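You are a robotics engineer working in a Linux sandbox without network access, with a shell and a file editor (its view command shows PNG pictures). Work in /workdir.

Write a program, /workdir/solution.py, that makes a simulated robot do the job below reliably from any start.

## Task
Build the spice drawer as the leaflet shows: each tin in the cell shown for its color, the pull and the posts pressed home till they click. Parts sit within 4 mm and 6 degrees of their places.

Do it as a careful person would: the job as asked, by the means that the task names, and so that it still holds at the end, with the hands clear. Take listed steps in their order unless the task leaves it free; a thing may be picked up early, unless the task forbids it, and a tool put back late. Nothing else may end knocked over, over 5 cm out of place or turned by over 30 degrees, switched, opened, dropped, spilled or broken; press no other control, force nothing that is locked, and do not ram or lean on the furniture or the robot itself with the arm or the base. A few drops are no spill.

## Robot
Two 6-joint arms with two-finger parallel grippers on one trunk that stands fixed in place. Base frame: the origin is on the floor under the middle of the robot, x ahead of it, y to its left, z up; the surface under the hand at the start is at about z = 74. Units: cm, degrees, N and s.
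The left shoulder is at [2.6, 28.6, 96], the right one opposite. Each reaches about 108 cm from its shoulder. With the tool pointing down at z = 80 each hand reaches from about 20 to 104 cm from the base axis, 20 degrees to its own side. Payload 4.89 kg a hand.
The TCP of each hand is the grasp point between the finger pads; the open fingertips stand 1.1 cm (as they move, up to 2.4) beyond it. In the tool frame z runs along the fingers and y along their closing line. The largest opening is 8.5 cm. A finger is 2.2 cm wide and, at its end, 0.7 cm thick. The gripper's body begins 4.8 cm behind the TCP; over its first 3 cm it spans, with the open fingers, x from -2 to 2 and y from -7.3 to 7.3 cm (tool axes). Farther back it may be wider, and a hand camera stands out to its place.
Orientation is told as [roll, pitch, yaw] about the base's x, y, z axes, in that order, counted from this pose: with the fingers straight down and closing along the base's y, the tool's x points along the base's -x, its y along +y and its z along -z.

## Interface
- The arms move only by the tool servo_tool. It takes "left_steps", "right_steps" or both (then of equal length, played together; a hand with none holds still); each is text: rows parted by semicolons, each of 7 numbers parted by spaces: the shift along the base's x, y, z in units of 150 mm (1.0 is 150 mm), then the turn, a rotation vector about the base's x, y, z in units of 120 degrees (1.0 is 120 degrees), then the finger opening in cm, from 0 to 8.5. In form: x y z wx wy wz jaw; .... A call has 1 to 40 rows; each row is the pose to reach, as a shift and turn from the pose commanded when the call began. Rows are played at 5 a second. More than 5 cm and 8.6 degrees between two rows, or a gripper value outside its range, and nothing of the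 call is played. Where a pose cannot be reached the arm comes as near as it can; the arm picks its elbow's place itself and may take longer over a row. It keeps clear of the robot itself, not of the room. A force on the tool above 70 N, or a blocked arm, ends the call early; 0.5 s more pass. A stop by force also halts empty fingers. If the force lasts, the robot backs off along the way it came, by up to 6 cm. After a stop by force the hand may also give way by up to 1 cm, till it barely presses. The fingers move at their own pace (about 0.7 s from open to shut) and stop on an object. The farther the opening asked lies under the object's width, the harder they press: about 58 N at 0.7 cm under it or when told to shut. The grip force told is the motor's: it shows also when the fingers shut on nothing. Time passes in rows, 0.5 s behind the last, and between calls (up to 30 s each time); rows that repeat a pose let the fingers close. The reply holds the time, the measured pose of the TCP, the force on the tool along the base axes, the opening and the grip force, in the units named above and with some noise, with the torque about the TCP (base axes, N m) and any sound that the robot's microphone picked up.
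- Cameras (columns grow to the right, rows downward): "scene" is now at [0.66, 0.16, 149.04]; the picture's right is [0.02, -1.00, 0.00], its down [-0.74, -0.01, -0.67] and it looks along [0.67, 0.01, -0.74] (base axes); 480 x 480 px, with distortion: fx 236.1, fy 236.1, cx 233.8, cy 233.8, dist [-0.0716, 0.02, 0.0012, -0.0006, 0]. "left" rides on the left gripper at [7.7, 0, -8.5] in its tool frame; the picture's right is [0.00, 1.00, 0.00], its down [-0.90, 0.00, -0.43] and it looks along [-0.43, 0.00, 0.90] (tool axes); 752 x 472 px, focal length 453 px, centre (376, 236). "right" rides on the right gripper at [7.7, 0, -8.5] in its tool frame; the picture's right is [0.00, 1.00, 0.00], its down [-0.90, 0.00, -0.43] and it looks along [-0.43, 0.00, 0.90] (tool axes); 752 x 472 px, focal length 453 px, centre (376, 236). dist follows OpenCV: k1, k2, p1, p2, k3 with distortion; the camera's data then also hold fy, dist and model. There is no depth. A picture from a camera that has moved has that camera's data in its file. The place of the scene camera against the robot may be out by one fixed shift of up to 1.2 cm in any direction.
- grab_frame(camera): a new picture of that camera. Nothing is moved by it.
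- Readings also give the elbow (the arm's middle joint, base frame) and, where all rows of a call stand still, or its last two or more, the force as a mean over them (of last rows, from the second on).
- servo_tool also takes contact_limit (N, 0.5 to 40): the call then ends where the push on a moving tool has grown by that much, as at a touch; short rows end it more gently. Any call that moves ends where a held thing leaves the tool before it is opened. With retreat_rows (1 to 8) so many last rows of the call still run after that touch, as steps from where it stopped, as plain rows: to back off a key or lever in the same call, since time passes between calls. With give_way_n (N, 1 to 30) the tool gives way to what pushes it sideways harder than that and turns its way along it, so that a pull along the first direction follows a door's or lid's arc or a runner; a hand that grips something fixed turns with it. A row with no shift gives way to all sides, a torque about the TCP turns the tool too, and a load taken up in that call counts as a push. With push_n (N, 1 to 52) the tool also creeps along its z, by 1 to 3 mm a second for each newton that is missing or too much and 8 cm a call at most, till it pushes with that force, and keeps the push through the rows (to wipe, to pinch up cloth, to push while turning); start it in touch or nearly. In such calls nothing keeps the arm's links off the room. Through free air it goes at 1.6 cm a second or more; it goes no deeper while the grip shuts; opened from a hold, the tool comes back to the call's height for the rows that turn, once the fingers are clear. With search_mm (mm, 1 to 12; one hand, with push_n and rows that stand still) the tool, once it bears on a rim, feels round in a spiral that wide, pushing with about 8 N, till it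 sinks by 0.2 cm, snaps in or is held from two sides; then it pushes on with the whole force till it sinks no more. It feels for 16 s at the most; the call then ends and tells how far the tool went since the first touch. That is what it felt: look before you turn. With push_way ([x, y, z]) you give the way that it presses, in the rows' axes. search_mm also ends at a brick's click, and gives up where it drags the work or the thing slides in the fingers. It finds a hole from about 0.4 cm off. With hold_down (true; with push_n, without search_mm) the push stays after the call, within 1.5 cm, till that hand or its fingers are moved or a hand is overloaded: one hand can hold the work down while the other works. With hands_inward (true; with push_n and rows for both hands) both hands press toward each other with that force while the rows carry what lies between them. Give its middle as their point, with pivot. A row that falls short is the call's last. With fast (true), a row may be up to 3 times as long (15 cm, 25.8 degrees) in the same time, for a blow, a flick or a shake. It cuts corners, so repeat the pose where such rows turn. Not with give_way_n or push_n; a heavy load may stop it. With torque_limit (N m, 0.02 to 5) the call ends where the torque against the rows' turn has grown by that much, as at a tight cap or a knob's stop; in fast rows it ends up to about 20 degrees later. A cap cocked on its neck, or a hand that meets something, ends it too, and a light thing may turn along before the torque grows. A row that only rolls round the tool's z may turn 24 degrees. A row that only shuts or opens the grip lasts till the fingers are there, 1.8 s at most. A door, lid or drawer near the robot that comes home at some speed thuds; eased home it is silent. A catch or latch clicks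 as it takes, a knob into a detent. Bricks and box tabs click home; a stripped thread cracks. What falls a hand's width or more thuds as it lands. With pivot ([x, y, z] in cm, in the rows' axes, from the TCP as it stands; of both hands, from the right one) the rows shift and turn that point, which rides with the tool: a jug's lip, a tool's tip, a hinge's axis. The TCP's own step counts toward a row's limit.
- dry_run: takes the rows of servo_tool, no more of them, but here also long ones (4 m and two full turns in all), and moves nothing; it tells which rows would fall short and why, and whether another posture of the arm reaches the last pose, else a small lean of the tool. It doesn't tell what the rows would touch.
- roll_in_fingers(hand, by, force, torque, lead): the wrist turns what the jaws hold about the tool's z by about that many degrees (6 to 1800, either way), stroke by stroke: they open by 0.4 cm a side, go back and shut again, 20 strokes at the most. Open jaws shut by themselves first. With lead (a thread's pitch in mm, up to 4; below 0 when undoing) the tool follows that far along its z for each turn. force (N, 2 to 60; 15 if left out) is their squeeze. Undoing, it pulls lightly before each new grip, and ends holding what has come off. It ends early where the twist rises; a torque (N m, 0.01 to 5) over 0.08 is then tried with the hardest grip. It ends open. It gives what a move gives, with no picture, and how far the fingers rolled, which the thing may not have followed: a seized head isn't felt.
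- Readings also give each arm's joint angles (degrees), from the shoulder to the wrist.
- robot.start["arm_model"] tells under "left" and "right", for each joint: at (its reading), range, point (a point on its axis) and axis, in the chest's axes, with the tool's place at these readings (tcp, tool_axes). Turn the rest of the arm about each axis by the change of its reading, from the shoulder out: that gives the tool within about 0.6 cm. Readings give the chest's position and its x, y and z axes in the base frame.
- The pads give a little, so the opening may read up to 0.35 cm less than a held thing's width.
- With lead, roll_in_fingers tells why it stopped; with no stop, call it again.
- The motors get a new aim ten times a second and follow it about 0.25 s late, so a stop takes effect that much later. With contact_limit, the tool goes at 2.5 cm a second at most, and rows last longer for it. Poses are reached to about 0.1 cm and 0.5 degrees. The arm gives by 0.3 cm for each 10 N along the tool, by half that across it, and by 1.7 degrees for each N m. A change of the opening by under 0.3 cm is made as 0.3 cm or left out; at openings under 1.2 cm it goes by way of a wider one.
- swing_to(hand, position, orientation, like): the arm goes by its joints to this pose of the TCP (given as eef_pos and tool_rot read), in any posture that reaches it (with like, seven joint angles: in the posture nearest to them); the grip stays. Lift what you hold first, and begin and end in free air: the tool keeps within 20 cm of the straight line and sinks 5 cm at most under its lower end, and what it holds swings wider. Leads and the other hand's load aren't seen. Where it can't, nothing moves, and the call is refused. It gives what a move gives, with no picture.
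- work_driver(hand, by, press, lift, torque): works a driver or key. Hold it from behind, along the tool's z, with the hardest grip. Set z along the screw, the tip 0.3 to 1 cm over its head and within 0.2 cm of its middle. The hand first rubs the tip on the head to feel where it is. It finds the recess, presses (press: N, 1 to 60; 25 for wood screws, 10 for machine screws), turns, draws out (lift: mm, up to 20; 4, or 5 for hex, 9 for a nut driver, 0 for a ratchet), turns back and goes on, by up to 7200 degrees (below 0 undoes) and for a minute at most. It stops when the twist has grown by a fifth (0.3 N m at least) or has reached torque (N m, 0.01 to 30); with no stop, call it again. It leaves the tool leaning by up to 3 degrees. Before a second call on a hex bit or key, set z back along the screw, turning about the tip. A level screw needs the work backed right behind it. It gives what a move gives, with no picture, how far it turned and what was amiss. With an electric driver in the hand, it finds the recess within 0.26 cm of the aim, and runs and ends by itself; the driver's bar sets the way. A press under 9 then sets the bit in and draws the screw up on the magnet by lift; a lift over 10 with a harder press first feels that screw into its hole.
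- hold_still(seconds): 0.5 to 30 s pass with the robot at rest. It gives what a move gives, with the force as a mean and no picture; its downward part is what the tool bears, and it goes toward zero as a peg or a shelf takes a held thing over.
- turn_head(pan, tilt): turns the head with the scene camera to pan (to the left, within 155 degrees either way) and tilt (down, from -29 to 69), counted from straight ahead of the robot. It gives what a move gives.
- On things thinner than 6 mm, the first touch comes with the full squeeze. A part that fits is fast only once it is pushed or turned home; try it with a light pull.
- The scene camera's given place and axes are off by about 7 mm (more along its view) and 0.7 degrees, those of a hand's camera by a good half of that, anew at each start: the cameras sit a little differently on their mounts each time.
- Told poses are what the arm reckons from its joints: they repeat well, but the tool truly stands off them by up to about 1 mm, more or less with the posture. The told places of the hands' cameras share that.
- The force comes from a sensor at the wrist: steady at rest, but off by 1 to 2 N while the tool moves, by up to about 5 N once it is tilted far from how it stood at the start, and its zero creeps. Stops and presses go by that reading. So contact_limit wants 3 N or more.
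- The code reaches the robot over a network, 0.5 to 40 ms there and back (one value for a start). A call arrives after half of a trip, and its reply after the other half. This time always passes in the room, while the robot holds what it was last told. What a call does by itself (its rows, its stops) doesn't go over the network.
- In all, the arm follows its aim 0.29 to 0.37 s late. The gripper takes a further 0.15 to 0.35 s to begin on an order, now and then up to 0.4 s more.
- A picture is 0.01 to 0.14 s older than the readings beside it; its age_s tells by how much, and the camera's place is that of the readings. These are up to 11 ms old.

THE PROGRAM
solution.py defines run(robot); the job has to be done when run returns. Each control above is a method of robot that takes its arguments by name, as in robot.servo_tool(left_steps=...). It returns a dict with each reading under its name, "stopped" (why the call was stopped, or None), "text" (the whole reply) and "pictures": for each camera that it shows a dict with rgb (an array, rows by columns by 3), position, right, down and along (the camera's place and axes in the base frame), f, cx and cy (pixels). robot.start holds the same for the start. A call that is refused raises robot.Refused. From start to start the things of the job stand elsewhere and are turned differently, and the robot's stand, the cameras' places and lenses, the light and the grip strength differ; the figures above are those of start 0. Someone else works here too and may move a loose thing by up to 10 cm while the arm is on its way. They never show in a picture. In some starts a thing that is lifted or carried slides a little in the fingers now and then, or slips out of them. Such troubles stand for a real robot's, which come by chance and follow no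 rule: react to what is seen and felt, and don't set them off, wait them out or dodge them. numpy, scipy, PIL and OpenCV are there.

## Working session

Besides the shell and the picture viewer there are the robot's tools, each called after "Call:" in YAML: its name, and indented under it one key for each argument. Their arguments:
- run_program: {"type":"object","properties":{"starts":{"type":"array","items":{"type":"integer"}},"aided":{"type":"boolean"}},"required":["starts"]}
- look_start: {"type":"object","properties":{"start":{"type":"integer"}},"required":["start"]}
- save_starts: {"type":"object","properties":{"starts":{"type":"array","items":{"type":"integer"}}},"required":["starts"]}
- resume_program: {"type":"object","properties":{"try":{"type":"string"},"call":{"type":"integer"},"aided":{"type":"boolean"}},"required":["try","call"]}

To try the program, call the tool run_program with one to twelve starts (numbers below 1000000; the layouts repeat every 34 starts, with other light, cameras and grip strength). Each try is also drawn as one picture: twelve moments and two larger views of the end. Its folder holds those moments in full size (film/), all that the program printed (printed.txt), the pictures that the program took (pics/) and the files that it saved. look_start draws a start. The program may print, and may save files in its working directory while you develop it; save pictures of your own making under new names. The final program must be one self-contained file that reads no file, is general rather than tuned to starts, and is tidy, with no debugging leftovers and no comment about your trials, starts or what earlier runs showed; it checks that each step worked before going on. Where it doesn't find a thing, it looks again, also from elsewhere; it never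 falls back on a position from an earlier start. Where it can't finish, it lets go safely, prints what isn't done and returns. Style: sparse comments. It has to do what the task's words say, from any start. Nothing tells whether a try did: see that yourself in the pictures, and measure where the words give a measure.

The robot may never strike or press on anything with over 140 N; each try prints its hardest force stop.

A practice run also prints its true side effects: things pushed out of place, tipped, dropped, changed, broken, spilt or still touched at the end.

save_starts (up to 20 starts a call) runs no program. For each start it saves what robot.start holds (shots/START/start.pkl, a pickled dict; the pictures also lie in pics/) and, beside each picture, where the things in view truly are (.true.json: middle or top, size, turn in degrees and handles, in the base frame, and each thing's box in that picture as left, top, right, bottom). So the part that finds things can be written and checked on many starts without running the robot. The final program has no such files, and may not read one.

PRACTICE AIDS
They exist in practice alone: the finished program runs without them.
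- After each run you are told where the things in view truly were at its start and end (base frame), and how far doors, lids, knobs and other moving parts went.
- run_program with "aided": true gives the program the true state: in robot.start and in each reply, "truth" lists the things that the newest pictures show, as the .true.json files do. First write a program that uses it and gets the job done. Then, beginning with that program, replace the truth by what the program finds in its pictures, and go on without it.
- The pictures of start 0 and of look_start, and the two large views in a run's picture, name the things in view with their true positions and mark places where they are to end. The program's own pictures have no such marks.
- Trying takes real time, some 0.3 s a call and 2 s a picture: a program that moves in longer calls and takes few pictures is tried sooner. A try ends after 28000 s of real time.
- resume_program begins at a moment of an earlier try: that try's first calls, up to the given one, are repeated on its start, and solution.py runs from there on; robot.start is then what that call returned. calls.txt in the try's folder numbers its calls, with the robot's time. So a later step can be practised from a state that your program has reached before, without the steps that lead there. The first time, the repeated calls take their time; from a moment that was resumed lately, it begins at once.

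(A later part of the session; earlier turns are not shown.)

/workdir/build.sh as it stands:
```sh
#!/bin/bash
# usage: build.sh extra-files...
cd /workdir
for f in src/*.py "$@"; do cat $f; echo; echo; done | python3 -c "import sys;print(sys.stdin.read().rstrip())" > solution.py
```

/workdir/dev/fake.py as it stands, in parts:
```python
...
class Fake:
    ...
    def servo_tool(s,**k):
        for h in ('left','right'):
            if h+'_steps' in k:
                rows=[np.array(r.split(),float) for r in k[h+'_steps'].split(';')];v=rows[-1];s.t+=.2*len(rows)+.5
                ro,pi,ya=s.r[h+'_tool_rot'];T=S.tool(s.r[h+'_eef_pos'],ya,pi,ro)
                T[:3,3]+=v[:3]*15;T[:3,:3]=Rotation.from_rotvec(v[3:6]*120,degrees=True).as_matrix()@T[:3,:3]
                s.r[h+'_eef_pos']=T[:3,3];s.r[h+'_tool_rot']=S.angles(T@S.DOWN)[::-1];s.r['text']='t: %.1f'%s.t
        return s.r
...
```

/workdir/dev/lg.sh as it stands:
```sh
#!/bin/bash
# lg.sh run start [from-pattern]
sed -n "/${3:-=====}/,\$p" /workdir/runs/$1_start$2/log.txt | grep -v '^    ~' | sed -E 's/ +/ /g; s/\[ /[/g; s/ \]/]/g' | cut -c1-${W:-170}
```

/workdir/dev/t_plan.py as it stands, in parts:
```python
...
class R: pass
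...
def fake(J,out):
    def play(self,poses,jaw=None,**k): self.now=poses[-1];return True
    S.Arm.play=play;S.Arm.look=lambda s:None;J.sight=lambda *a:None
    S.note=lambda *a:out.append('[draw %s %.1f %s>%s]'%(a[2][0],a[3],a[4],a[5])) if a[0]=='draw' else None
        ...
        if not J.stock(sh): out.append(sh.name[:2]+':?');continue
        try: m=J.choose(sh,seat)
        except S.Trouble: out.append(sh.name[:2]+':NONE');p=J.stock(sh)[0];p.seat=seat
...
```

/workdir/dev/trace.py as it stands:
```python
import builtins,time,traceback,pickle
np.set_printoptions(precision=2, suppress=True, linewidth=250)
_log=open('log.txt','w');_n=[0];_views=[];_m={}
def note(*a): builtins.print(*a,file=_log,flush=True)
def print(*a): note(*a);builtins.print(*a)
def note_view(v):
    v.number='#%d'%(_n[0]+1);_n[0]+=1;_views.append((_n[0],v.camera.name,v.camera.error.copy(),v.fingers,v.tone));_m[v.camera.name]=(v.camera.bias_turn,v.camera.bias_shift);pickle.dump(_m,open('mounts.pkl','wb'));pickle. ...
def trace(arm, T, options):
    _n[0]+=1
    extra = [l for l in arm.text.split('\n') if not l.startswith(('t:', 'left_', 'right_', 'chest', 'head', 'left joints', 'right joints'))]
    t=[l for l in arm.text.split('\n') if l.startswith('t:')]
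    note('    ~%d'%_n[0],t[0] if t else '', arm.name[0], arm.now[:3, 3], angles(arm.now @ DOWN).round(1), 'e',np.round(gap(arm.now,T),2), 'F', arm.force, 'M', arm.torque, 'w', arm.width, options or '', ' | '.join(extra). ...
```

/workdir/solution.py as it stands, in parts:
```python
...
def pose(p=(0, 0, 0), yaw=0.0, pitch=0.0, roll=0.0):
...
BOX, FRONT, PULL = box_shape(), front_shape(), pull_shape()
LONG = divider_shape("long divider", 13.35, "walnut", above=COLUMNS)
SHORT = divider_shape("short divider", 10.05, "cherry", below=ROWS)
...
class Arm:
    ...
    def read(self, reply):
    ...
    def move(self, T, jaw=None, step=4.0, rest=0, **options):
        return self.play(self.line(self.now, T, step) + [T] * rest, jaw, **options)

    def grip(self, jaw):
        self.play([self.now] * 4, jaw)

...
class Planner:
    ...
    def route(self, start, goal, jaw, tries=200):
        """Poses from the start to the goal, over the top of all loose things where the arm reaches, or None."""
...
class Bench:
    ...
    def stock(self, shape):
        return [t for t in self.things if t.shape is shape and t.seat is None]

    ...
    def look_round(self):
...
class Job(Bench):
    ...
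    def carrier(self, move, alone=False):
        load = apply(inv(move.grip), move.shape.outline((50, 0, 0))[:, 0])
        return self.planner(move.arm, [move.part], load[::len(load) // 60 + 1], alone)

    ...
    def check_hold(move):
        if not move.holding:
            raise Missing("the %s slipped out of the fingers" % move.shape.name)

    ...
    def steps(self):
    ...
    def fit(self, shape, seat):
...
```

```bash
cd /workdir; cat > dev/slip.py <<'E'
DROPS = {0: .6, 1: .3, 2: .6, 4: .3, 6: .6, 7: .5, 8: .3, 9: .3, 10: .3, 11: .5, 12: .3, 13: .3, 14: .3, 15: .6, 16: .3}
_carry = Job.carry
def carry(self, move, goals):
    if self.drop_now:
        self.drop_now = False
        arm = move.arm
        goals = list(goals)
        path = goals and self.carrier(move).route(arm.now, goals[0], move.width)
        if path:
            path = path + [path[-1]] * 8
            n = int(self.rng.integers(2, 7))
            key = arm.name + "_steps"
            rows = "; ".join([arm.rows(path[:n - 1], 0)[key], arm.rows(path[n - 1:n + 3], move.width + 0.5)[key]])
            arm.read(arm.robot.servo_tool(**{key: rows})); trace(arm, arm.now, {})
            arm.play([arm.now] * 5, move.width + 0.5)
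            arm.grip(0)
            note("DROP", move.shape.name, n, arm.now[:3, 3])
            self.check_hold(move)
    _carry(self, move, goals)
Job.carry = carry
def build(self):
    self.drop_now = False
    self.look_round()
    self.rng = np.random.default_rng(int(abs(self.box.pose[0, 3]) * 1000))
    for k, (shape, seat) in enumerate(self.steps()):
        note("=====", shape.name)
        self.drop_now = self.rng.uniform() < DROPS.get(k, 0)
        if not self.stock(shape): continue
        try:
            self.fit(shape, seat)
        except Trouble as t:
            note("FAILED", shape.name, t)
            bad = [p for p in self.stock(shape) if not p.at_home]
            if shape in (LONG, SHORT, FRONT): raise
            for p in bad: self.things.remove(p)
Job.build = build
E
cat > dev/tb.py <<'E'
_run = run
def run(robot):
    try: _run(robot)
    except Exception:
        note(traceback.format_exc()); raise
E
cd dev; export OMP_NUM_THREADS=1 OPENBLAS_NUM_THREADS=1; sed -i 's/try: m=J.choose(sh,seat)/try: m=J.choose(sh,seat)[0]/; s/J.sight=lambda \*a:None/J.sight=J.look_again=lambda *a:None/' t_plan.py; (python3 t_plan.py 1 11 22 23 > ../tmp/a.txt 2>&1 & python3 t_plan.py 26 29 31 33 > ../tmp/b.txt 2>&1; wait); cat ../tmp/a.txt ../tmp/b.txt; cd ..; ./build.sh dev/trace.py dev/slip.py dev/tb.py; python3 -m pyflakes solution.py 2>/dev/null | head
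```

```text
1 lR22/1(5) 10s
11 lL15/3(4) lL30/1(5) [draw l 18.0 inf>3.8] yR30(4) 10s
22 [draw r 3.6 inf>1.4] 11s
23 [draw l 3.6 9.5>6.0] lL8/5(5) lR38/3(8) pL30(8) bR20(5) pR32(4) [draw r 3.6 inf>4.6] rR-10(4) 16s
26 [draw l 3.0 8.8>6.5] lL22/1(5) lL38/3(7) pR32(4) rR-10(4) 14s
29 lR15/0(4) lR30/1(5) [draw l 8.0 inf>2.0] 10s
31 [draw l 4.2 12.3>6.9] lL22/1(5) lL30/3(6) bR20(4) pR32(4) rR-20(6) 15s
33 lL30/3(8) [draw l 3.0 inf>8.2] lR30/3(7) fR20(6) pL20(5) bR20(4) 9s
```

Call:
run_program:
  starts: [0,2,3,8,17,21]

```text
start 0: the program ran to its end; ended at 3039 s after 1357 calls; force stops 0; side effects: none; picture: runs/019_start0/film.png
truly, at the start (base frame, cm): spice drawer box middle [69.7, 3.2, 77.1], turned -85.0 degrees; long divider middle [90.4, 10.7, 77.3], turned -105.0 degrees; long divider middle [93.9, 9.8, 77.3], turned -105.0 degrees; short divider middle [72.2, 42.8, 77.3], turned -10.0 degrees; short divider middle [71.6, 39.1, 77.3], turned -10.0 degrees; short divider middle [71.0, 35.3, 77.3], turned -10.0 degrees; slotted drawer front middle [69.1, 24.8, 80.6], turned -95.0 degrees; paprika tin middle [71.0, -28.6, 77.9], turned 178.0 degrees; basil tin middle [93.1, -10.8, 77.9], turned 94.0 degrees; curry tin middle [60.6, -23.6, 77.9], turned 10.0 degrees; salt tin middle [72.9, -19.9, 77.9], turned 60.0 degrees; gallery rail middle [79.6, -39.4, 76.1], turned -18.0 degrees; gallery rail middle [78.3, -43.4, 76.1], turned -18.0 degrees; edge pull middle [91.7, 31.4, 74.9], turned 173.0 degrees; rail post middle [84.2, -18.5, 78.1], turned -93.0 degrees; rail post middle [83.9, -22.7, 78.1], turned -93.0 degrees
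truly, at the end (base frame, cm): spice drawer box middle [69.7, 3.2, 77.1], turned -85.0 degrees; long divider middle [66.4, 2.4, 77.5], turned -85.0 degrees; long divider middle [73.0, 3.0, 77.5], turned -85.0 degrees; short divider middle [69.1, 9.3, 77.5], turned 5.0 degrees; short divider middle [69.7, 2.7, 77.5], turned 5.0 degrees; short divider middle [70.3, -3.8, 77.5], turned 5.0 degrees; slotted drawer front middle [68.3, 18.1, 80.2], turned -85.0 degrees; paprika tin middle [68.8, 12.6, 78.7], turned -173.0 degrees; basil tin middle [76.0, 6.8, 78.7], turned 99.0 degrees; curry tin middle [63.5, -1.2, 78.7], turned 6.0 degrees; salt tin middle [68.7, -22.7, 76.8], turned -68.0 degrees; gallery rail middle [76.8, -23.0, 76.3], turned -43.0 degrees; gallery rail middle [58.8, 1.8, 82.9], turned -88.0 degrees; edge pull middle [68.2, 18.8, 85.2], turned -85.0 degrees; rail post middle [58.3, 12.7, 81.9], turned -99.0 degrees; rail post middle [82.8, -37.5, 74.7], turned 76.0 degrees
The spice drawer is built.

start 2: the program ran to its end; ended at 533 s after 221 calls; force stops 0; side effects: none; picture: runs/019_start2/film.png
truly, at the start (base frame, cm): spice drawer box middle [72.9, 4.7, 77.1], turned -95.0 degrees; long divider middle [90.6, 1.2, 77.3], turned -86.0 degrees; long divider middle [94.2, 1.4, 77.3], turned -86.0 degrees; short divider middle [72.9, 40.5, 77.3], turned -5.0 degrees; short divider middle [72.6, 36.8, 77.3], turned -5.0 degrees; short divider middle [72.3, 33.0, 77.3], turned -5.0 degrees; slotted drawer front middle [75.4, 25.2, 80.6], turned -88.0 degrees; paprika tin middle [65.9, -19.2, 77.9], turned 6.0 degrees; basil tin middle [97.4, -23.6, 77.9], turned -37.0 degrees; curry tin middle [80.0, -49.3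, 77.9], turned 58.0 degrees; salt tin middle [74.9, -18.2, 77.9], turned 113.0 degrees; gallery rail middle [70.8, -31.3, 76.1], turned -15.0 degrees; gallery rail middle [69.7, -35.4, 76.1], turned -15.0 degrees; edge pull middle [93.7, 44.9, 74.9], turned 9.0 degrees; rail post middle [87.0, -21.6, 78.1], turned -89.0 degrees; rail post middle [87.1, -25.8, 78.1], turned -89.0 degrees
truly, at the end (base frame, cm): spice drawer box middle [72.9, 4.7, 77.1], turned -95.0 degrees; long divider middle [85.7, 1.2, 76.3], turned -95.0 degrees; long divider middle [69.6, 4.5, 77.5], turned -95.0 degrees; short divider middle [72.9, 40.5, 77.3], turned -5.0 degrees; short divider middle [72.6, 36.8, 77.3], turned -5.0 degrees; short divider middle [72.3, 33.0, 77.3], turned -5.0 degrees; slotted drawer front middle [75.4, 25.2, 80.6], turned -88.0 degrees; paprika tin middle [65.9, -19.2, 77.9], turned 6.0 degrees; basil tin middle [97.4, -23.6, 77.9], turned -37.0 degrees; curry tin middle [80.0, -49.3, 77.9], turned 58.0 degrees; salt tin middle [74.9, -18.2, 77.9], turned 113.0 degrees; gallery rail middle [70.8, -31.3, 76.1], turned -15.0 degrees; gallery rail middle [69.7, -35.4, 76.1], turned -15.0 degrees; edge pull middle [93.7, 44.9, 74.9], turned 9.0 degrees; rail post middle [87.0, -21.6, 78.1], turned -89.0 degrees; rail post middle [87.1, -25.8, 78.1], turned -89.0 degrees
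Stopped: no arm can bring the long divider to its place. Not fitted: front, blue tin, yellow tin, green tin, red tin, short divider, short divider, short divider, long divider, post, post, post, post, rail, rail, pull.

start 3: the program ran to its end; ended at 703 s after 331 calls; force stops 0; side effects: none; picture: runs/019_start3/film.png
truly, at the start (base frame, cm): spice drawer box middle [70.4, 0.9, 77.1], turned -92.0 degrees; long divider middle [89.5, -5.1, 77.3], turned -86.0 degrees; long divider middle [93.1, -4.9, 77.3], turned -86.0 degrees; short divider middle [69.0, 42.1, 77.3], turned 20.0 degrees; short divider middle [70.3, 38.5, 77.3], turned 20.0 degrees; short divider middle [71.7, 35.0, 77.3], turned 20.0 degrees; slotted drawer front middle [71.5, 22.3, 80.6], turned -82.0 degrees; paprika tin middle [95.5, -32.8, 77.9], turned 144.0 degrees; basil tin middle [71.1, -20.2, 77.9], turned -100.0 degrees; curry tin middle [84.7, -45.7, 77.9], turned -22.0 degrees; salt tin middle [69.6, -30.7, 77.9], turned -72.0 degrees; gallery rail middle [67.0, -38.5, 76.1], turned -2.0 degrees; gallery rail middle [66.8, -42.7, 76.1], turned -2.0 degrees; edge pull middle [93.0, 25.5, 74.9], turned -176.0 degrees; rail post middle [82.5, -19.9, 78.1], turned -99.0 degrees; rail post middle [81.8, -24.1, 78.1], turned -99.0 degrees
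truly, at the end (base frame, cm): spice drawer box middle [70.3, 0.8, 77.1], turned -92.0 degrees; long divider middle [73.6, 0.2, 77.5], turned -92.0 degrees; long divider middle [82.7, -2.4, 76.7], turned -91.0 degrees; short divider middle [70.3, 0.3, 77.5], turned -2.0 degrees; short divider middle [70.5, 6.9, 77.5], turned -2.0 degrees; short divider middle [71.9, 27.8, 74.3], turned 8.0 degrees; slotted drawer front middle [71.5, 22.3, 80.6], turned -82.0 degrees; paprika tin middle [95.5, -32.8, 77.9], turned 144.0 degrees; basil tin middle [71.1, -20.2, 77.9], turned -100.0 degrees; curry tin middle [84.7, -45.7, 77.9], turned -22.0 degrees; salt tin middle [69.6, -30.7, 77.9], turned -72.0 degrees; gallery rail middle [67.0, -38.5, 76.1], turned -2.0 degrees; gallery rail middle [66.8, -42.7, 76.1], turned -2.0 degrees; edge pull middle [93.0, 25.5, 74.9], turned -176.0 degrees; rail post middle [82.5, -19.9, 78.1], turned -99.0 degrees; rail post middle [81.8, -24.1, 78.1], turned -99.0 degrees
Stopped: no arm can bring the short divider to its place. Not fitted: front, blue tin, yellow tin, green tin, red tin, short divider, post, post, post, post, rail, rail, pull.

start 8: the program ran to its end; ended at 2939 s after 1227 calls; force stops 0; side effects: sp rail1 was dropped, not set down; sp pull was dropped, not set down; sp rail0 was dropped, not set down; sp long0 was dropped, not set down; picture: runs/019_start8/film.png
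truly, at the start (base frame, cm): spice drawer box middle [69.6, 4.9, 77.1], turned -88.0 degrees; long divider middle [89.7, 3.7, 77.3], turned -88.0 degrees; long divider middle [93.3, 3.8, 77.3], turned -88.0 degrees; short divider middle [69.9, 45.0, 77.3], turned -12.0 degrees; short divider middle [69.0, 41.3, 77.3], turned -12.0 degrees; short divider middle [68.2, 37.6, 77.3], turned -12.0 degrees; slotted drawer front middle [83.2, 25.4, 80.6], turned -85.0 degrees; paprika tin middle [91.3, -41.4, 77.9], turned 90.0 degrees; basil tin middle [103.3, -28.1, 77.9], turned -111.0 degrees; curry tin middle [92.2, -23.1, 77.9], turned -167.0 degrees; salt tin middle [69.5, -27.9, 77.9], turned -83.0 degrees; gallery rail middle [71.3, -36.7, 76.1], turned -2.0 degrees; gallery rail middle [71.2, -40.9, 76.1], turned -2.0 degrees; edge pull middle [89.0, 39.3, 74.9], turned 118.0 degrees; rail post middle [82.1, -18.7, 78.1], turned -82.0 degrees; rail post middle [82.7, -22.8, 78.1], turned -82.0 degrees
truly, at the end (base frame, cm): spice drawer box middle [69.5, 4.8, 77.1], turned -88.0 degrees; long divider middle [66.2, 4.2, 77.5], turned 92.0 degrees; long divider middle [72.8, 4.4, 77.5], turned -88.0 degrees; short divider middle [69.5, 4.3, 77.5], turned 2.0 degrees; short divider middle [69.2, 10.9, 77.5], turned -178.0 degrees; short divider middle [69.8, -2.3, 77.5], turned 2.0 degrees; slotted drawer front middle [68.8, 19.8, 80.2], turned -88.0 degrees; paprika tin middle [69.1, 14.2, 78.7], turned 92.0 degrees; basil tin middle [76.0, 7.9, 78.7], turned -79.0 degrees; curry tin middle [63.0, 0.7, 78.7], turned -9.0 degrees; salt tin middle [69.9, -5.6, 78.7], turned -149.0 degrees; gallery rail middle [59.1, 4.0, 84.3], turned -88.0 degrees;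 gallery rail middle [79.8, 4.8, 83.0], turned 92.0 degrees; edge pull middle [102.8, 24.5, 75.2], turned 54.0 degrees; rail post middle [79.4, 15.7, 81.9], turned -88.0 degrees; rail post middle [59.5, -7.1, 81.9], turned -87.0 degrees
The spice drawer is built.

start 17: the program ran to its end; ended at 818 s after 378 calls; force stops 0; side effects: none; picture: runs/019_start17/film.png
truly, at the start (base frame, cm): spice drawer box middle [67.0, 1.5, 77.1], turned -91.0 degrees; long divider middle [85.3, -1.9, 77.3], turned -73.0 degrees; long divider middle [88.8, -0.9, 77.3], turned -73.0 degrees; short divider middle [65.4, 41.4, 77.3], turned 21.0 degrees; short divider middle [66.7, 37.8, 77.3], turned 21.0 degrees; short divider middle [68.0, 34.3, 77.3], turned 21.0 degrees; slotted drawer front middle [67.6, 22.8, 80.6], turned -94.0 degrees; paprika tin middle [74.9, -21.4, 77.9], turned -114.0 degrees; basil tin middle [96.4, -25.5, 77.9], turned -142.0 degrees; curry tin middle [59.3, -25.5, 77.9], turned -42.0 degrees; salt tin middle [66.8, -49.2, 77.9], turned -134.0 degrees; gallery rail middle [74.0, -36.7, 76.1], turned 0.0 degrees; gallery rail middle [74.0, -40.9, 76.1], turned 0.0 degrees; edge pull middle [93.4, 42.6, 74.9], turned 118.0 degrees; rail post middle [85.8, -18.1, 78.1], turned -92.0 degrees; rail post middle [85.6, -22.3, 78.1], turned -92.0 degrees
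truly, at the end (base frame, cm): spice drawer box middle [67.0, 1.5, 77.1], turned -91.0 degrees; long divider middle [63.7, 1.0, 77.5], turned -91.0 degrees; long divider middle [70.3, 0.9, 77.5], turned -91.0 degrees; short divider middle [66.0, 29.4, 75.7], turned 8.0 degrees; short divider middle [67.0, 0.9, 77.5], turned -1.0 degrees; short divider middle [67.1, 7.6, 77.5], turned -1.0 degrees; slotted drawer front middle [67.6, 22.7, 80.6], turned -94.0 degrees; paprika tin middle [74.9, -21.4, 77.9], turned -114.0 degrees; basil tin middle [96.4, -25.5, 77.9], turned -142.0 degrees; curry tin middle [59.3, -25.5, 77.9], turned -42.0 degrees; salt tin middle [66.8, -49.2, 77.9], turned -134.0 degrees; gallery rail middle [74.0, -36.7, 76.1], turned 0.0 degrees; gallery rail middle [74.0, -40.9, 76.1], turned 0.0 degrees; edge pull middle [93.4, 42.6, 74.9], turned 118.0 degrees; slotted rest middle [66.5, 38.3, 75.2], turned 20.0 degrees
Stopped: no arm can bring the short divider to its place. Not fitted: front, blue tin, yellow tin, green tin, red tin, short divider, post, post, post, post, rail, rail, pull.

start 21: the program crashed; ended at 527 s after 288 calls; force stops 0; side effects: none; picture: runs/019_start21/film.png
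truly, at the start (base frame, cm): spice drawer box middle [68.4, 3.0, 77.1], turned 3.0 degrees; long divider middle [90.5, 4.3, 77.3], turned -82.0 degrees; long divider middle [94.1, 4.8, 77.3], turned -82.0 degrees; short divider middle [77.8, 38.1, 77.3], turned 2.0 degrees; short divider middle [77.9, 34.3, 77.3], turned 2.0 degrees; short divider middle [78.0, 30.5, 77.3], turned 2.0 degrees; slotted drawer front middle [70.3, 21.1, 80.6], turned -97.0 degrees; paprika tin middle [67.8, -16.8, 77.9], turned 169.0 degrees; basil tin middle [89.0, -32.8, 77.9], turned -131.0 degrees; curry tin middle [63.9, -25.7, 77.9], turned -43.0 degrees; salt tin middle [58.3, -16.4, 77.9], turned -100.0 degrees; gallery rail middle [73.4, -46.9, 76.1], turned 24.0 degrees; gallery rail middle [75.1, -50.7, 76.1], turned 24.0 degrees; edge pull middle [94.5, 27.7, 74.9], turned 2.0 degrees; rail post middle [75.9, -19.2, 78.1], turned -82.0 degrees; rail post middle [76.4, -23.4, 78.1], turned -82.0 degrees
truly, at the end (base frame, cm): spice drawer box middle [68.2, 3.1, 77.1], turned 3.0 degrees; long divider middle [68.9, -0.1, 77.5], turned -177.0 degrees; long divider middle [68.6, 6.5, 77.5], turned -177.0 degrees; short divider middle [62.1, 2.9, 77.5], turned -87.0 degrees; short divider middle [77.9, 34.3, 77.3], turned 2.0 degrees; short divider middle [75.2, 26.3, 75.6], turned -3.0 degrees; slotted drawer front middle [70.3, 21.0, 80.6], turned -97.0 degrees; paprika tin middle [67.8, -16.8, 77.9], turned 169.0 degrees; basil tin middle [89.0, -32.8, 77.9], turned -131.0 degrees; curry tin middle [63.9, -25.7, 77.9], turned -43.0 degrees; salt tin middle [58.3, -16.4, 77.9], turned -100.0 degrees; gallery rail middle [73.4, -46.9, 76.1], turned 24.0 degrees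; gallery rail middle [75.1, -50.7, 76.1], turned 24.0 degrees; edge pull middle [94.5, 27.7, 74.9], turned 2.0 degrees; rail post middle [75.9, -19.2, 78.1], turned -82.0 degrees; rail post middle [76.4, -23.4, 78.1], turned -82.0 degrees
Traceback (most recent call last):
  File "solution.py", line 2018, in run
    try: _run(robot)
         ~~~~^^^^^^^
  File "solution.py", line 1955, in run
    job.build()
    ~~~~~~~~~^^
  File "solution.py", line 2007, in build
    self.fit(shape, seat)
    ~~~~~~~~^^^^^^^^^^^^^
  File "solution.py", line 1934, in fit
    self.take(holds[0])
    ~~~~~~~~~^^^^^^^^^^
  File "solution.py", line 1648, in take
    if not self.go(arm, (T for T in hovers if planner.free(T, WIDE, 0.3)), planner):
           ~~~~~~~^^^^^^^^^^^^^^^^^^^^^^^^^^^^^^^^^^^^^^^^^^^^^^^^^^^^^^^^^^^^^^^^^
  File "solution.py", line 1236, in go
    if arm.play(path + [goal], None if holding else jaw):
       ~~~~~~~~^^^^^^^^^^^^^^^^^^^^^^^^^^^^^^^^^^^^^^^^^
  File "solution.py", line 934, in play
    self.read(self.robot.servo_tool(**self.rows(poses[:n], self.jaw), **options))
              ~~~~~~~~~~~~~~~~~~~~~^^^^^^^^^^^^^^^^^^^^^^^^^^^^^^^^^^^^^^^^^^^^^
Refused: row 9 steps farther than a row can; nothing moved
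```

```bash
cd /workdir; for n in 2 3 17 21; do echo "######## $n"; W=200 dev/lg.sh 019 $n | grep -E '^(=====|DROP|TROUBLE|hunt|found|chose|again|FAILED|box again| left| SLID|draw)' | awk '!(/^box again/ && c++>1)' | head -42; done
```

```text
######## 2
===== long divider
chose long divider left 4.9 w 0.6 grip [2.86 0. -0.16] [0. 15. 0.] at [93.93 15. -0.] 2.2 0
DROP long divider 3 [75.66 4.97 92.32]
TROUBLE the long divider slipped out of the fingers
box again q 0.85 [0.01 -0.01 0. 0. 0. 0.04]
again long divider [0.01 -0.05 0. 0. 0. -0.18]
hunt long divider ['#70', '#72', '#75'] q 0.63 off 8.5 [84.01 1.36 77.37] [-0. 0.14 -0.99]
found long divider [84.01 1.36 77.37] [85.39 0. 179.97]
chose long divider left 6.5 w 0.6 grip [0.86 0. -0.4] [0. 38. 0.] at [93.71 38. 0.] 2.2 0
 left -0.03
===== long divider
TROUBLE no arm can bring the long divider to its place
box again q 0.78 [0.06 0.02 -0. -0. 0. 0.06]
hunt long divider ['#119', '#121', '#123'] q 0.72 off 0.2 [84.22 1.36 76.83] [-0.01 0.17 -0.99]
found long divider [84.22 1.36 76.83] [85.33 0.52 170.11]
TROUBLE no arm can bring the long divider to its place
hunt long divider ['#143', '#145', '#147'] q 0.65 off 1.3 [85.56 1.28 76.46] [-0. -0.58 0.81]
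found long divider [85.56 1.28 76.46] [85.3 0.25 -35.65]
TROUBLE no arm can bring the long divider to its place
hunt long divider ['#167', '#169', '#171'] q 0.69 off 0.3 [85.24 1.34 76.78] [0. 0.44 0.9]
found long divider [85.24 1.34 76.78] [-94.65 -0.11 26.09]
TROUBLE no arm can bring the long divider to its place
hunt long divider ['#191', '#193', '#195'] q 0.67 off 0.2 [85.4 1.3 76.57] [0. 0.45 -0.89]
found long divider [85.4 1.3 76.57] [85.47 -0.17 153.31]
TROUBLE no arm can bring the long divider to its place
hunt long divider ['#215', '#217', '#219'] q 0.69 off 0.2 [85.25 1.32 76.8] [0.01 0.45 0.9]
found long divider [85.25 1.32 76.8] [-94.75 -0.3 26.44]
TROUBLE no arm can bring the long divider to its place
FAILED long divider no arm can bring the long divider to its place
######## 3
===== long divider
chose long divider right 3.4 w 0.6 grip [-0.36 0. -0.16] [180. 15. 0.] at [-86.27 15. -0.] 2.2 0
 left -0.05
===== long divider
chose long divider right 6.5 w 0.6 grip [-0.86 0. -0.4] [180. 38. 0.] at [-86.34 38. -0.] 2.2 0
DROP long divider 5 [71.34 -0.05 93.1]
TROUBLE the long divider slipped out of the fingers
box again q 0.64 [-0.04 -0.05 -0. -0. -0. -0.02]
hunt long divider ['#91', '#93', '#95'] q 0.58 off 4.3 [67. 0.49 77.55] [-0. 0. 1.]
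found long divider [67. 0.49 77.3] [-91.97 0. 0.]
chose long divider left 0.0 w 0.6 grip [0. 0. -0.11] [0. -0. 0.] at [-91.97 0. 0.] 2.2 0
 left -0.13
===== short divider
chose short divider left 0.2 w 0.6 grip [5.5 -0. -0.01] [180. -0. 0.] at [-159.52 0. 0.] 2.2 0
DROP short divider 6 [73.7 15.34 97.38]
TROUBLE the short divider slipped out of the fingers
box again q 0.65 [0.02 0.07 -0. -0. -0. -0.04]
again short divider [-0. 0. -0. 0. 0. -0.01]
again short divider [0. 0.01 -0. 0. 0. 0.01]
hunt short divider ['#149', '#151', '#153'] q 0.72 off 13.7 [71.9 27.85 74.33] [-0. -1. -0.01]
hunt short divider ['#155', '#157', '#159'] q 0.69 off 0.0 [71.91 27.84 74.33] [0. -1. -0.02]
found short divider [71.91 27.84 74.3] [-171.72 -0. -90.]
chose short divider left 0.2 w 0.6 grip [5.5 -0. -0.01] [180. -0. 0.] at [-159.49 -0. -0.] 2.2 0
 left -0.06
===== short divider
chose short divider left 0.2 w 0.6 grip [5.5 -0. -0.01] [180. -0. 0.] at [-159.47 -0. -0.] 2.2 0
 left -0.05
===== short divider
TROUBLE no arm can bring the short divider to its place
hunt short divider ['#229', '#231', '#233'] q 0.64 off 0.0 [71.88 27.85 74.3] [-0. -1. -0.01]
found short divider [71.88 27.85 74.3] [-171.71 0. -90.]
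TROUBLE no arm can bring the short divider to its place
hunt short divider ['#253', '#255', '#257'] q 0.66 off 0.0 [71.87 27.84 74.32] [-0. -1. -0.]
found short divider [71.87 27.84 74.3] [-171.7 0. -90.]
TROUBLE no arm can bring the short divider to its place
hunt short divider ['#277', '#279', '#281'] q 0.66 off 0.0 [71.89 27.84 74.32] [-0. -1. 0.]
found short divider [71.89 27.84 74.3] [-171.71 0. -90.]
TROUBLE no arm can bring the short divider to its place
hunt short divider ['#301', '#303', '#305'] q 0.65 off 0.0 [71.88 27.84 74.28] [-0. -1. -0.01]
found short divider [71.88 27.84 74.3] [-171.72 0. -90.]
TROUBLE no arm can bring the short divider to its place
hunt short divider ['#325', '#327', '#329'] q 0.66 off 0.0 [71.88 27.85 74.3] [-0. -1. 0.]
######## 17
===== long divider
chose long divider right 1.6 w 0.6 grip [0. 0. -0.11] [0. -0. 0.] at [107.19 -0. -0.] 2.2 0
DROP long divider 6 [66.01 0.93 93.32]
TROUBLE the long divider slipped out of the fingers
box again q 0.82 [-0. 0. -0. -0. -0. 0.05]
again long divider [0.03 0. 0. 0. -0. -0.04]
hunt long divider ['#68', '#70', '#73'] q 0.65 off 0.7 [65.36 0.68 80.54] [-0. -1. 0.01]
found long divider [65.36 0.68 80.54] [90.72 0. -90.]
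chose long divider left 4.2 w 5.4 grip [-5.96 -1.2 -2.7] [0. -0. 90.] at [90.72 0. 0.] 7.0 0
chose long divider right 1.0 w 0.6 grip [0. 0. -0.11] [0. -0. 0.] at [-155. -0. -45.] 2.2 0
 left 0.05
===== long divider
chose long divider left 3.6 w 0.6 grip [0.52 0. -0.21] [0. 22. 0.] at [107.11 22. 0.] 2.2 0
 left -0.02
===== short divider
chose short divider left 0.2 w 0.6 grip [-5.5 0. -0.01] [0. -0. 0.] at [20.63 -0. -0.] 2.2 0
DROP short divider 4 [62.13 25.71 97.42]
TROUBLE the short divider slipped out of the fingers
box again q 0.80 [0.01 0.02 0. -0. -0. 0.01]
again short divider [0.05 0.03 -0. 0. 0. -0.4]
again short divider [-0.02 0.65 -0. 0. 0. -0.61]
hunt short divider ['#164', '#166', '#168'] q 0.46 off 7.6 [67.87 34.48 77.29] [-0. 0.12 -0.99]
hunt short divider ['#170', '#172', '#174'] q 0.57 off 5.5 [66.06 29.3 75.81] [-0. -0.79 0.62]
found short divider [66.06 29.3 75.81] [8.5 0.03 -51.94]
chose short divider left 1.1 w 0.6 grip [5.5 -0. -0.01] [180. -0. 0.] at [-159.87 -0. -0.] 2.2 0
 left 0.02
===== short divider
chose short divider left 0.2 w 0.6 grip [5.5 -0. -0.01] [180. -0. 0.] at [-159.67 -0. -0.] 2.2 0
 left 2.26
 SLID
 left 1.71
 SLID
 left -0.02
===== short divider
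TROUBLE no arm can bring the short divider to its place
hunt short divider ['#276', '#278', '#280'] q 0.61 off 0.1 [66.04 29.38 75.67] [-0. -0.82 0.57]
found short divider [66.04 29.38 75.67] [8.49 0.03 -55.27]
TROUBLE no arm can bring the short divider to its place
hunt short divider ['#300', '#302', '#304'] q 0.60 off 0.0 [66.02 29.38 75.67] [0. -0.82 0.57]
found short divider [66.02 29.38 75.67] [8.5 -0. -55.19]
TROUBLE no arm can bring the short divider to its place
hunt short divider ['#324', '#326', '#328'] q 0.61 off 0.0 [66.04 29.37 75.68] [0. -0.82 0.57]
######## 21
===== long divider
chose long divider left 4.9 w 0.6 grip [0.36 0. -0.16] [0. 15. 0.] at [98.43 15. -0.] 2.2 0
DROP long divider 2 [86.91 4.19 93.33]
TROUBLE the long divider slipped out of the fingers
box again q 0.83 [-0.03 -0.01 -0. -0. 0. -0.02]
again long divider [0.02 -0. 0. 0. -0. 0.02]
hunt long divider ['#70', '#72', '#74'] q 0.53 off 3.4 [90.25 4.24 77.21] [0. -0.15 0.99]
found long divider [90.25 4.24 77.3] [98.28 -0. -0.03]
chose long divider left 4.1 w 0.6 grip [0.36 0. -0.16] [0. 15. 0.] at [98.27 15. -0.04] 2.2 0
 left 1.94
 SLID
 left 3.68
 left 3.1
TROUBLE the long divider would not go in
box again q 0.83 [0.09 0.03 0. -0. -0. -0.03]
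again long divider [0.15 1.21 -0. 0. -0. -0.21]
again long divider [-0.21 0.01 0. 0.03 0. 0.26]
chose long divider left 5.5 w 0.6 grip [0.36 0. -0.16] [0. 15. 0.] at [98.44 15. 0.] 2.2 0
 left 0.02
===== long divider
chose long divider left 5.3 w 0.6 grip [0.52 0. -0.21] [0. 22. 0.] at [98.25 22. 0.] 2.2 0
 left 0.03
===== short divider
chose short divider left 1.0 w 0.6 grip [-5.5 0. -0.01] [0. -0. 0.] at [1.79 -0. -0.] 2.2 0
 left 4.63
 SLID
 left -0.08
===== short divider
chose short divider left 1.0 w 0.6 grip [-5.5 0. -0.01] [0. -0. 0.] at [1.8 -0. 0.] 2.2 0
TROUBLE the short divider slipped out of the fingers
again short divider [-0.02 0.03 0. 0. 0. 0.07]
hunt short divider ['#283', '#285', '#287'] q 0.52 off 12.0 [77.87 34.31 77.25] [-0. 0.01 -1.]
found short divider [77.87 34.31 77.25] [1.84 0. 180.]
chose short divider left 5.7 w 0.6 grip [-3.02 -0. -5.37] [-0. 45. 180.] at [1.84 -45. -0.] 2.2 0
chose short divider right 6.6 w 0.6 grip [-0.7 0. -0.19] [180. 30. 0.] at [90. -52.5 0.] 2.2 0
```

```bash
cd /workdir; ls; ls dev src tmp | head -120; wc -l src/*.py; cat build.sh
```

```text
build.sh
dev
pics
runs
shots
solution.py
src
start0
tmp
tools_montage.py
dev:
data.py
drop.py
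ed.py
exp1.py
exp2.py
exp3.py
fake.py
lg.sh
m1.py
m2.py
m3.py
m4.py
mini.py
mk_sights.py
pics.py
plot_layouts.py
quiet.py
reach.py
show.py
slip.py
t_cal.py
t_col.py
t_d0.py
t_d1.py
t_h2.py
t_hunt.py
t_ih.py
t_l2.py
t_leaf.py
t_ov.py
t_plan.py
t_rescue.py
t_s.py
t_s2.py
t_scan.py
t_sight.py
t_table.py
t_x.py
t_x2.py
tb.py
trace.py
truth.py
vis0.py

src:
10_geom.py
20_parts.py
30_vision.py
35_hunt.py
40_arm.py
50_plan.py
60_bench.py
70_job.py

tmp:
a.txt
b.txt
cal0.pkl
cal1.pkl
cal11.pkl
cal19.pkl
cal2.pkl
cal21.pkl
cal23.pkl
cal24.pkl
cal25.pkl
cal3.pkl
cal31.pkl
cal33.pkl
cal8r.npy
log.json
m.png
o2.txt
old_job.py
p1.txt
p2.txt
sights.pkl
src_017
v.png
v2.png
v3.png
w.png
  140 src/10_geom.py
  138 src/20_parts.py
  389 src/30_vision.py
  130 src/35_hunt.py
  185 src/40_arm.py
  155 src/50_plan.py
  299 src/60_bench.py
  511 src/70_job.py
 1947 total
#!/bin/bash
# usage: build.sh extra-files...
cd /workdir
for f in src/*.py "$@"; do cat $f; echo; echo; done | python3 -c "import sys;print(sys.stdin.read().rstrip())" > solution.py
```

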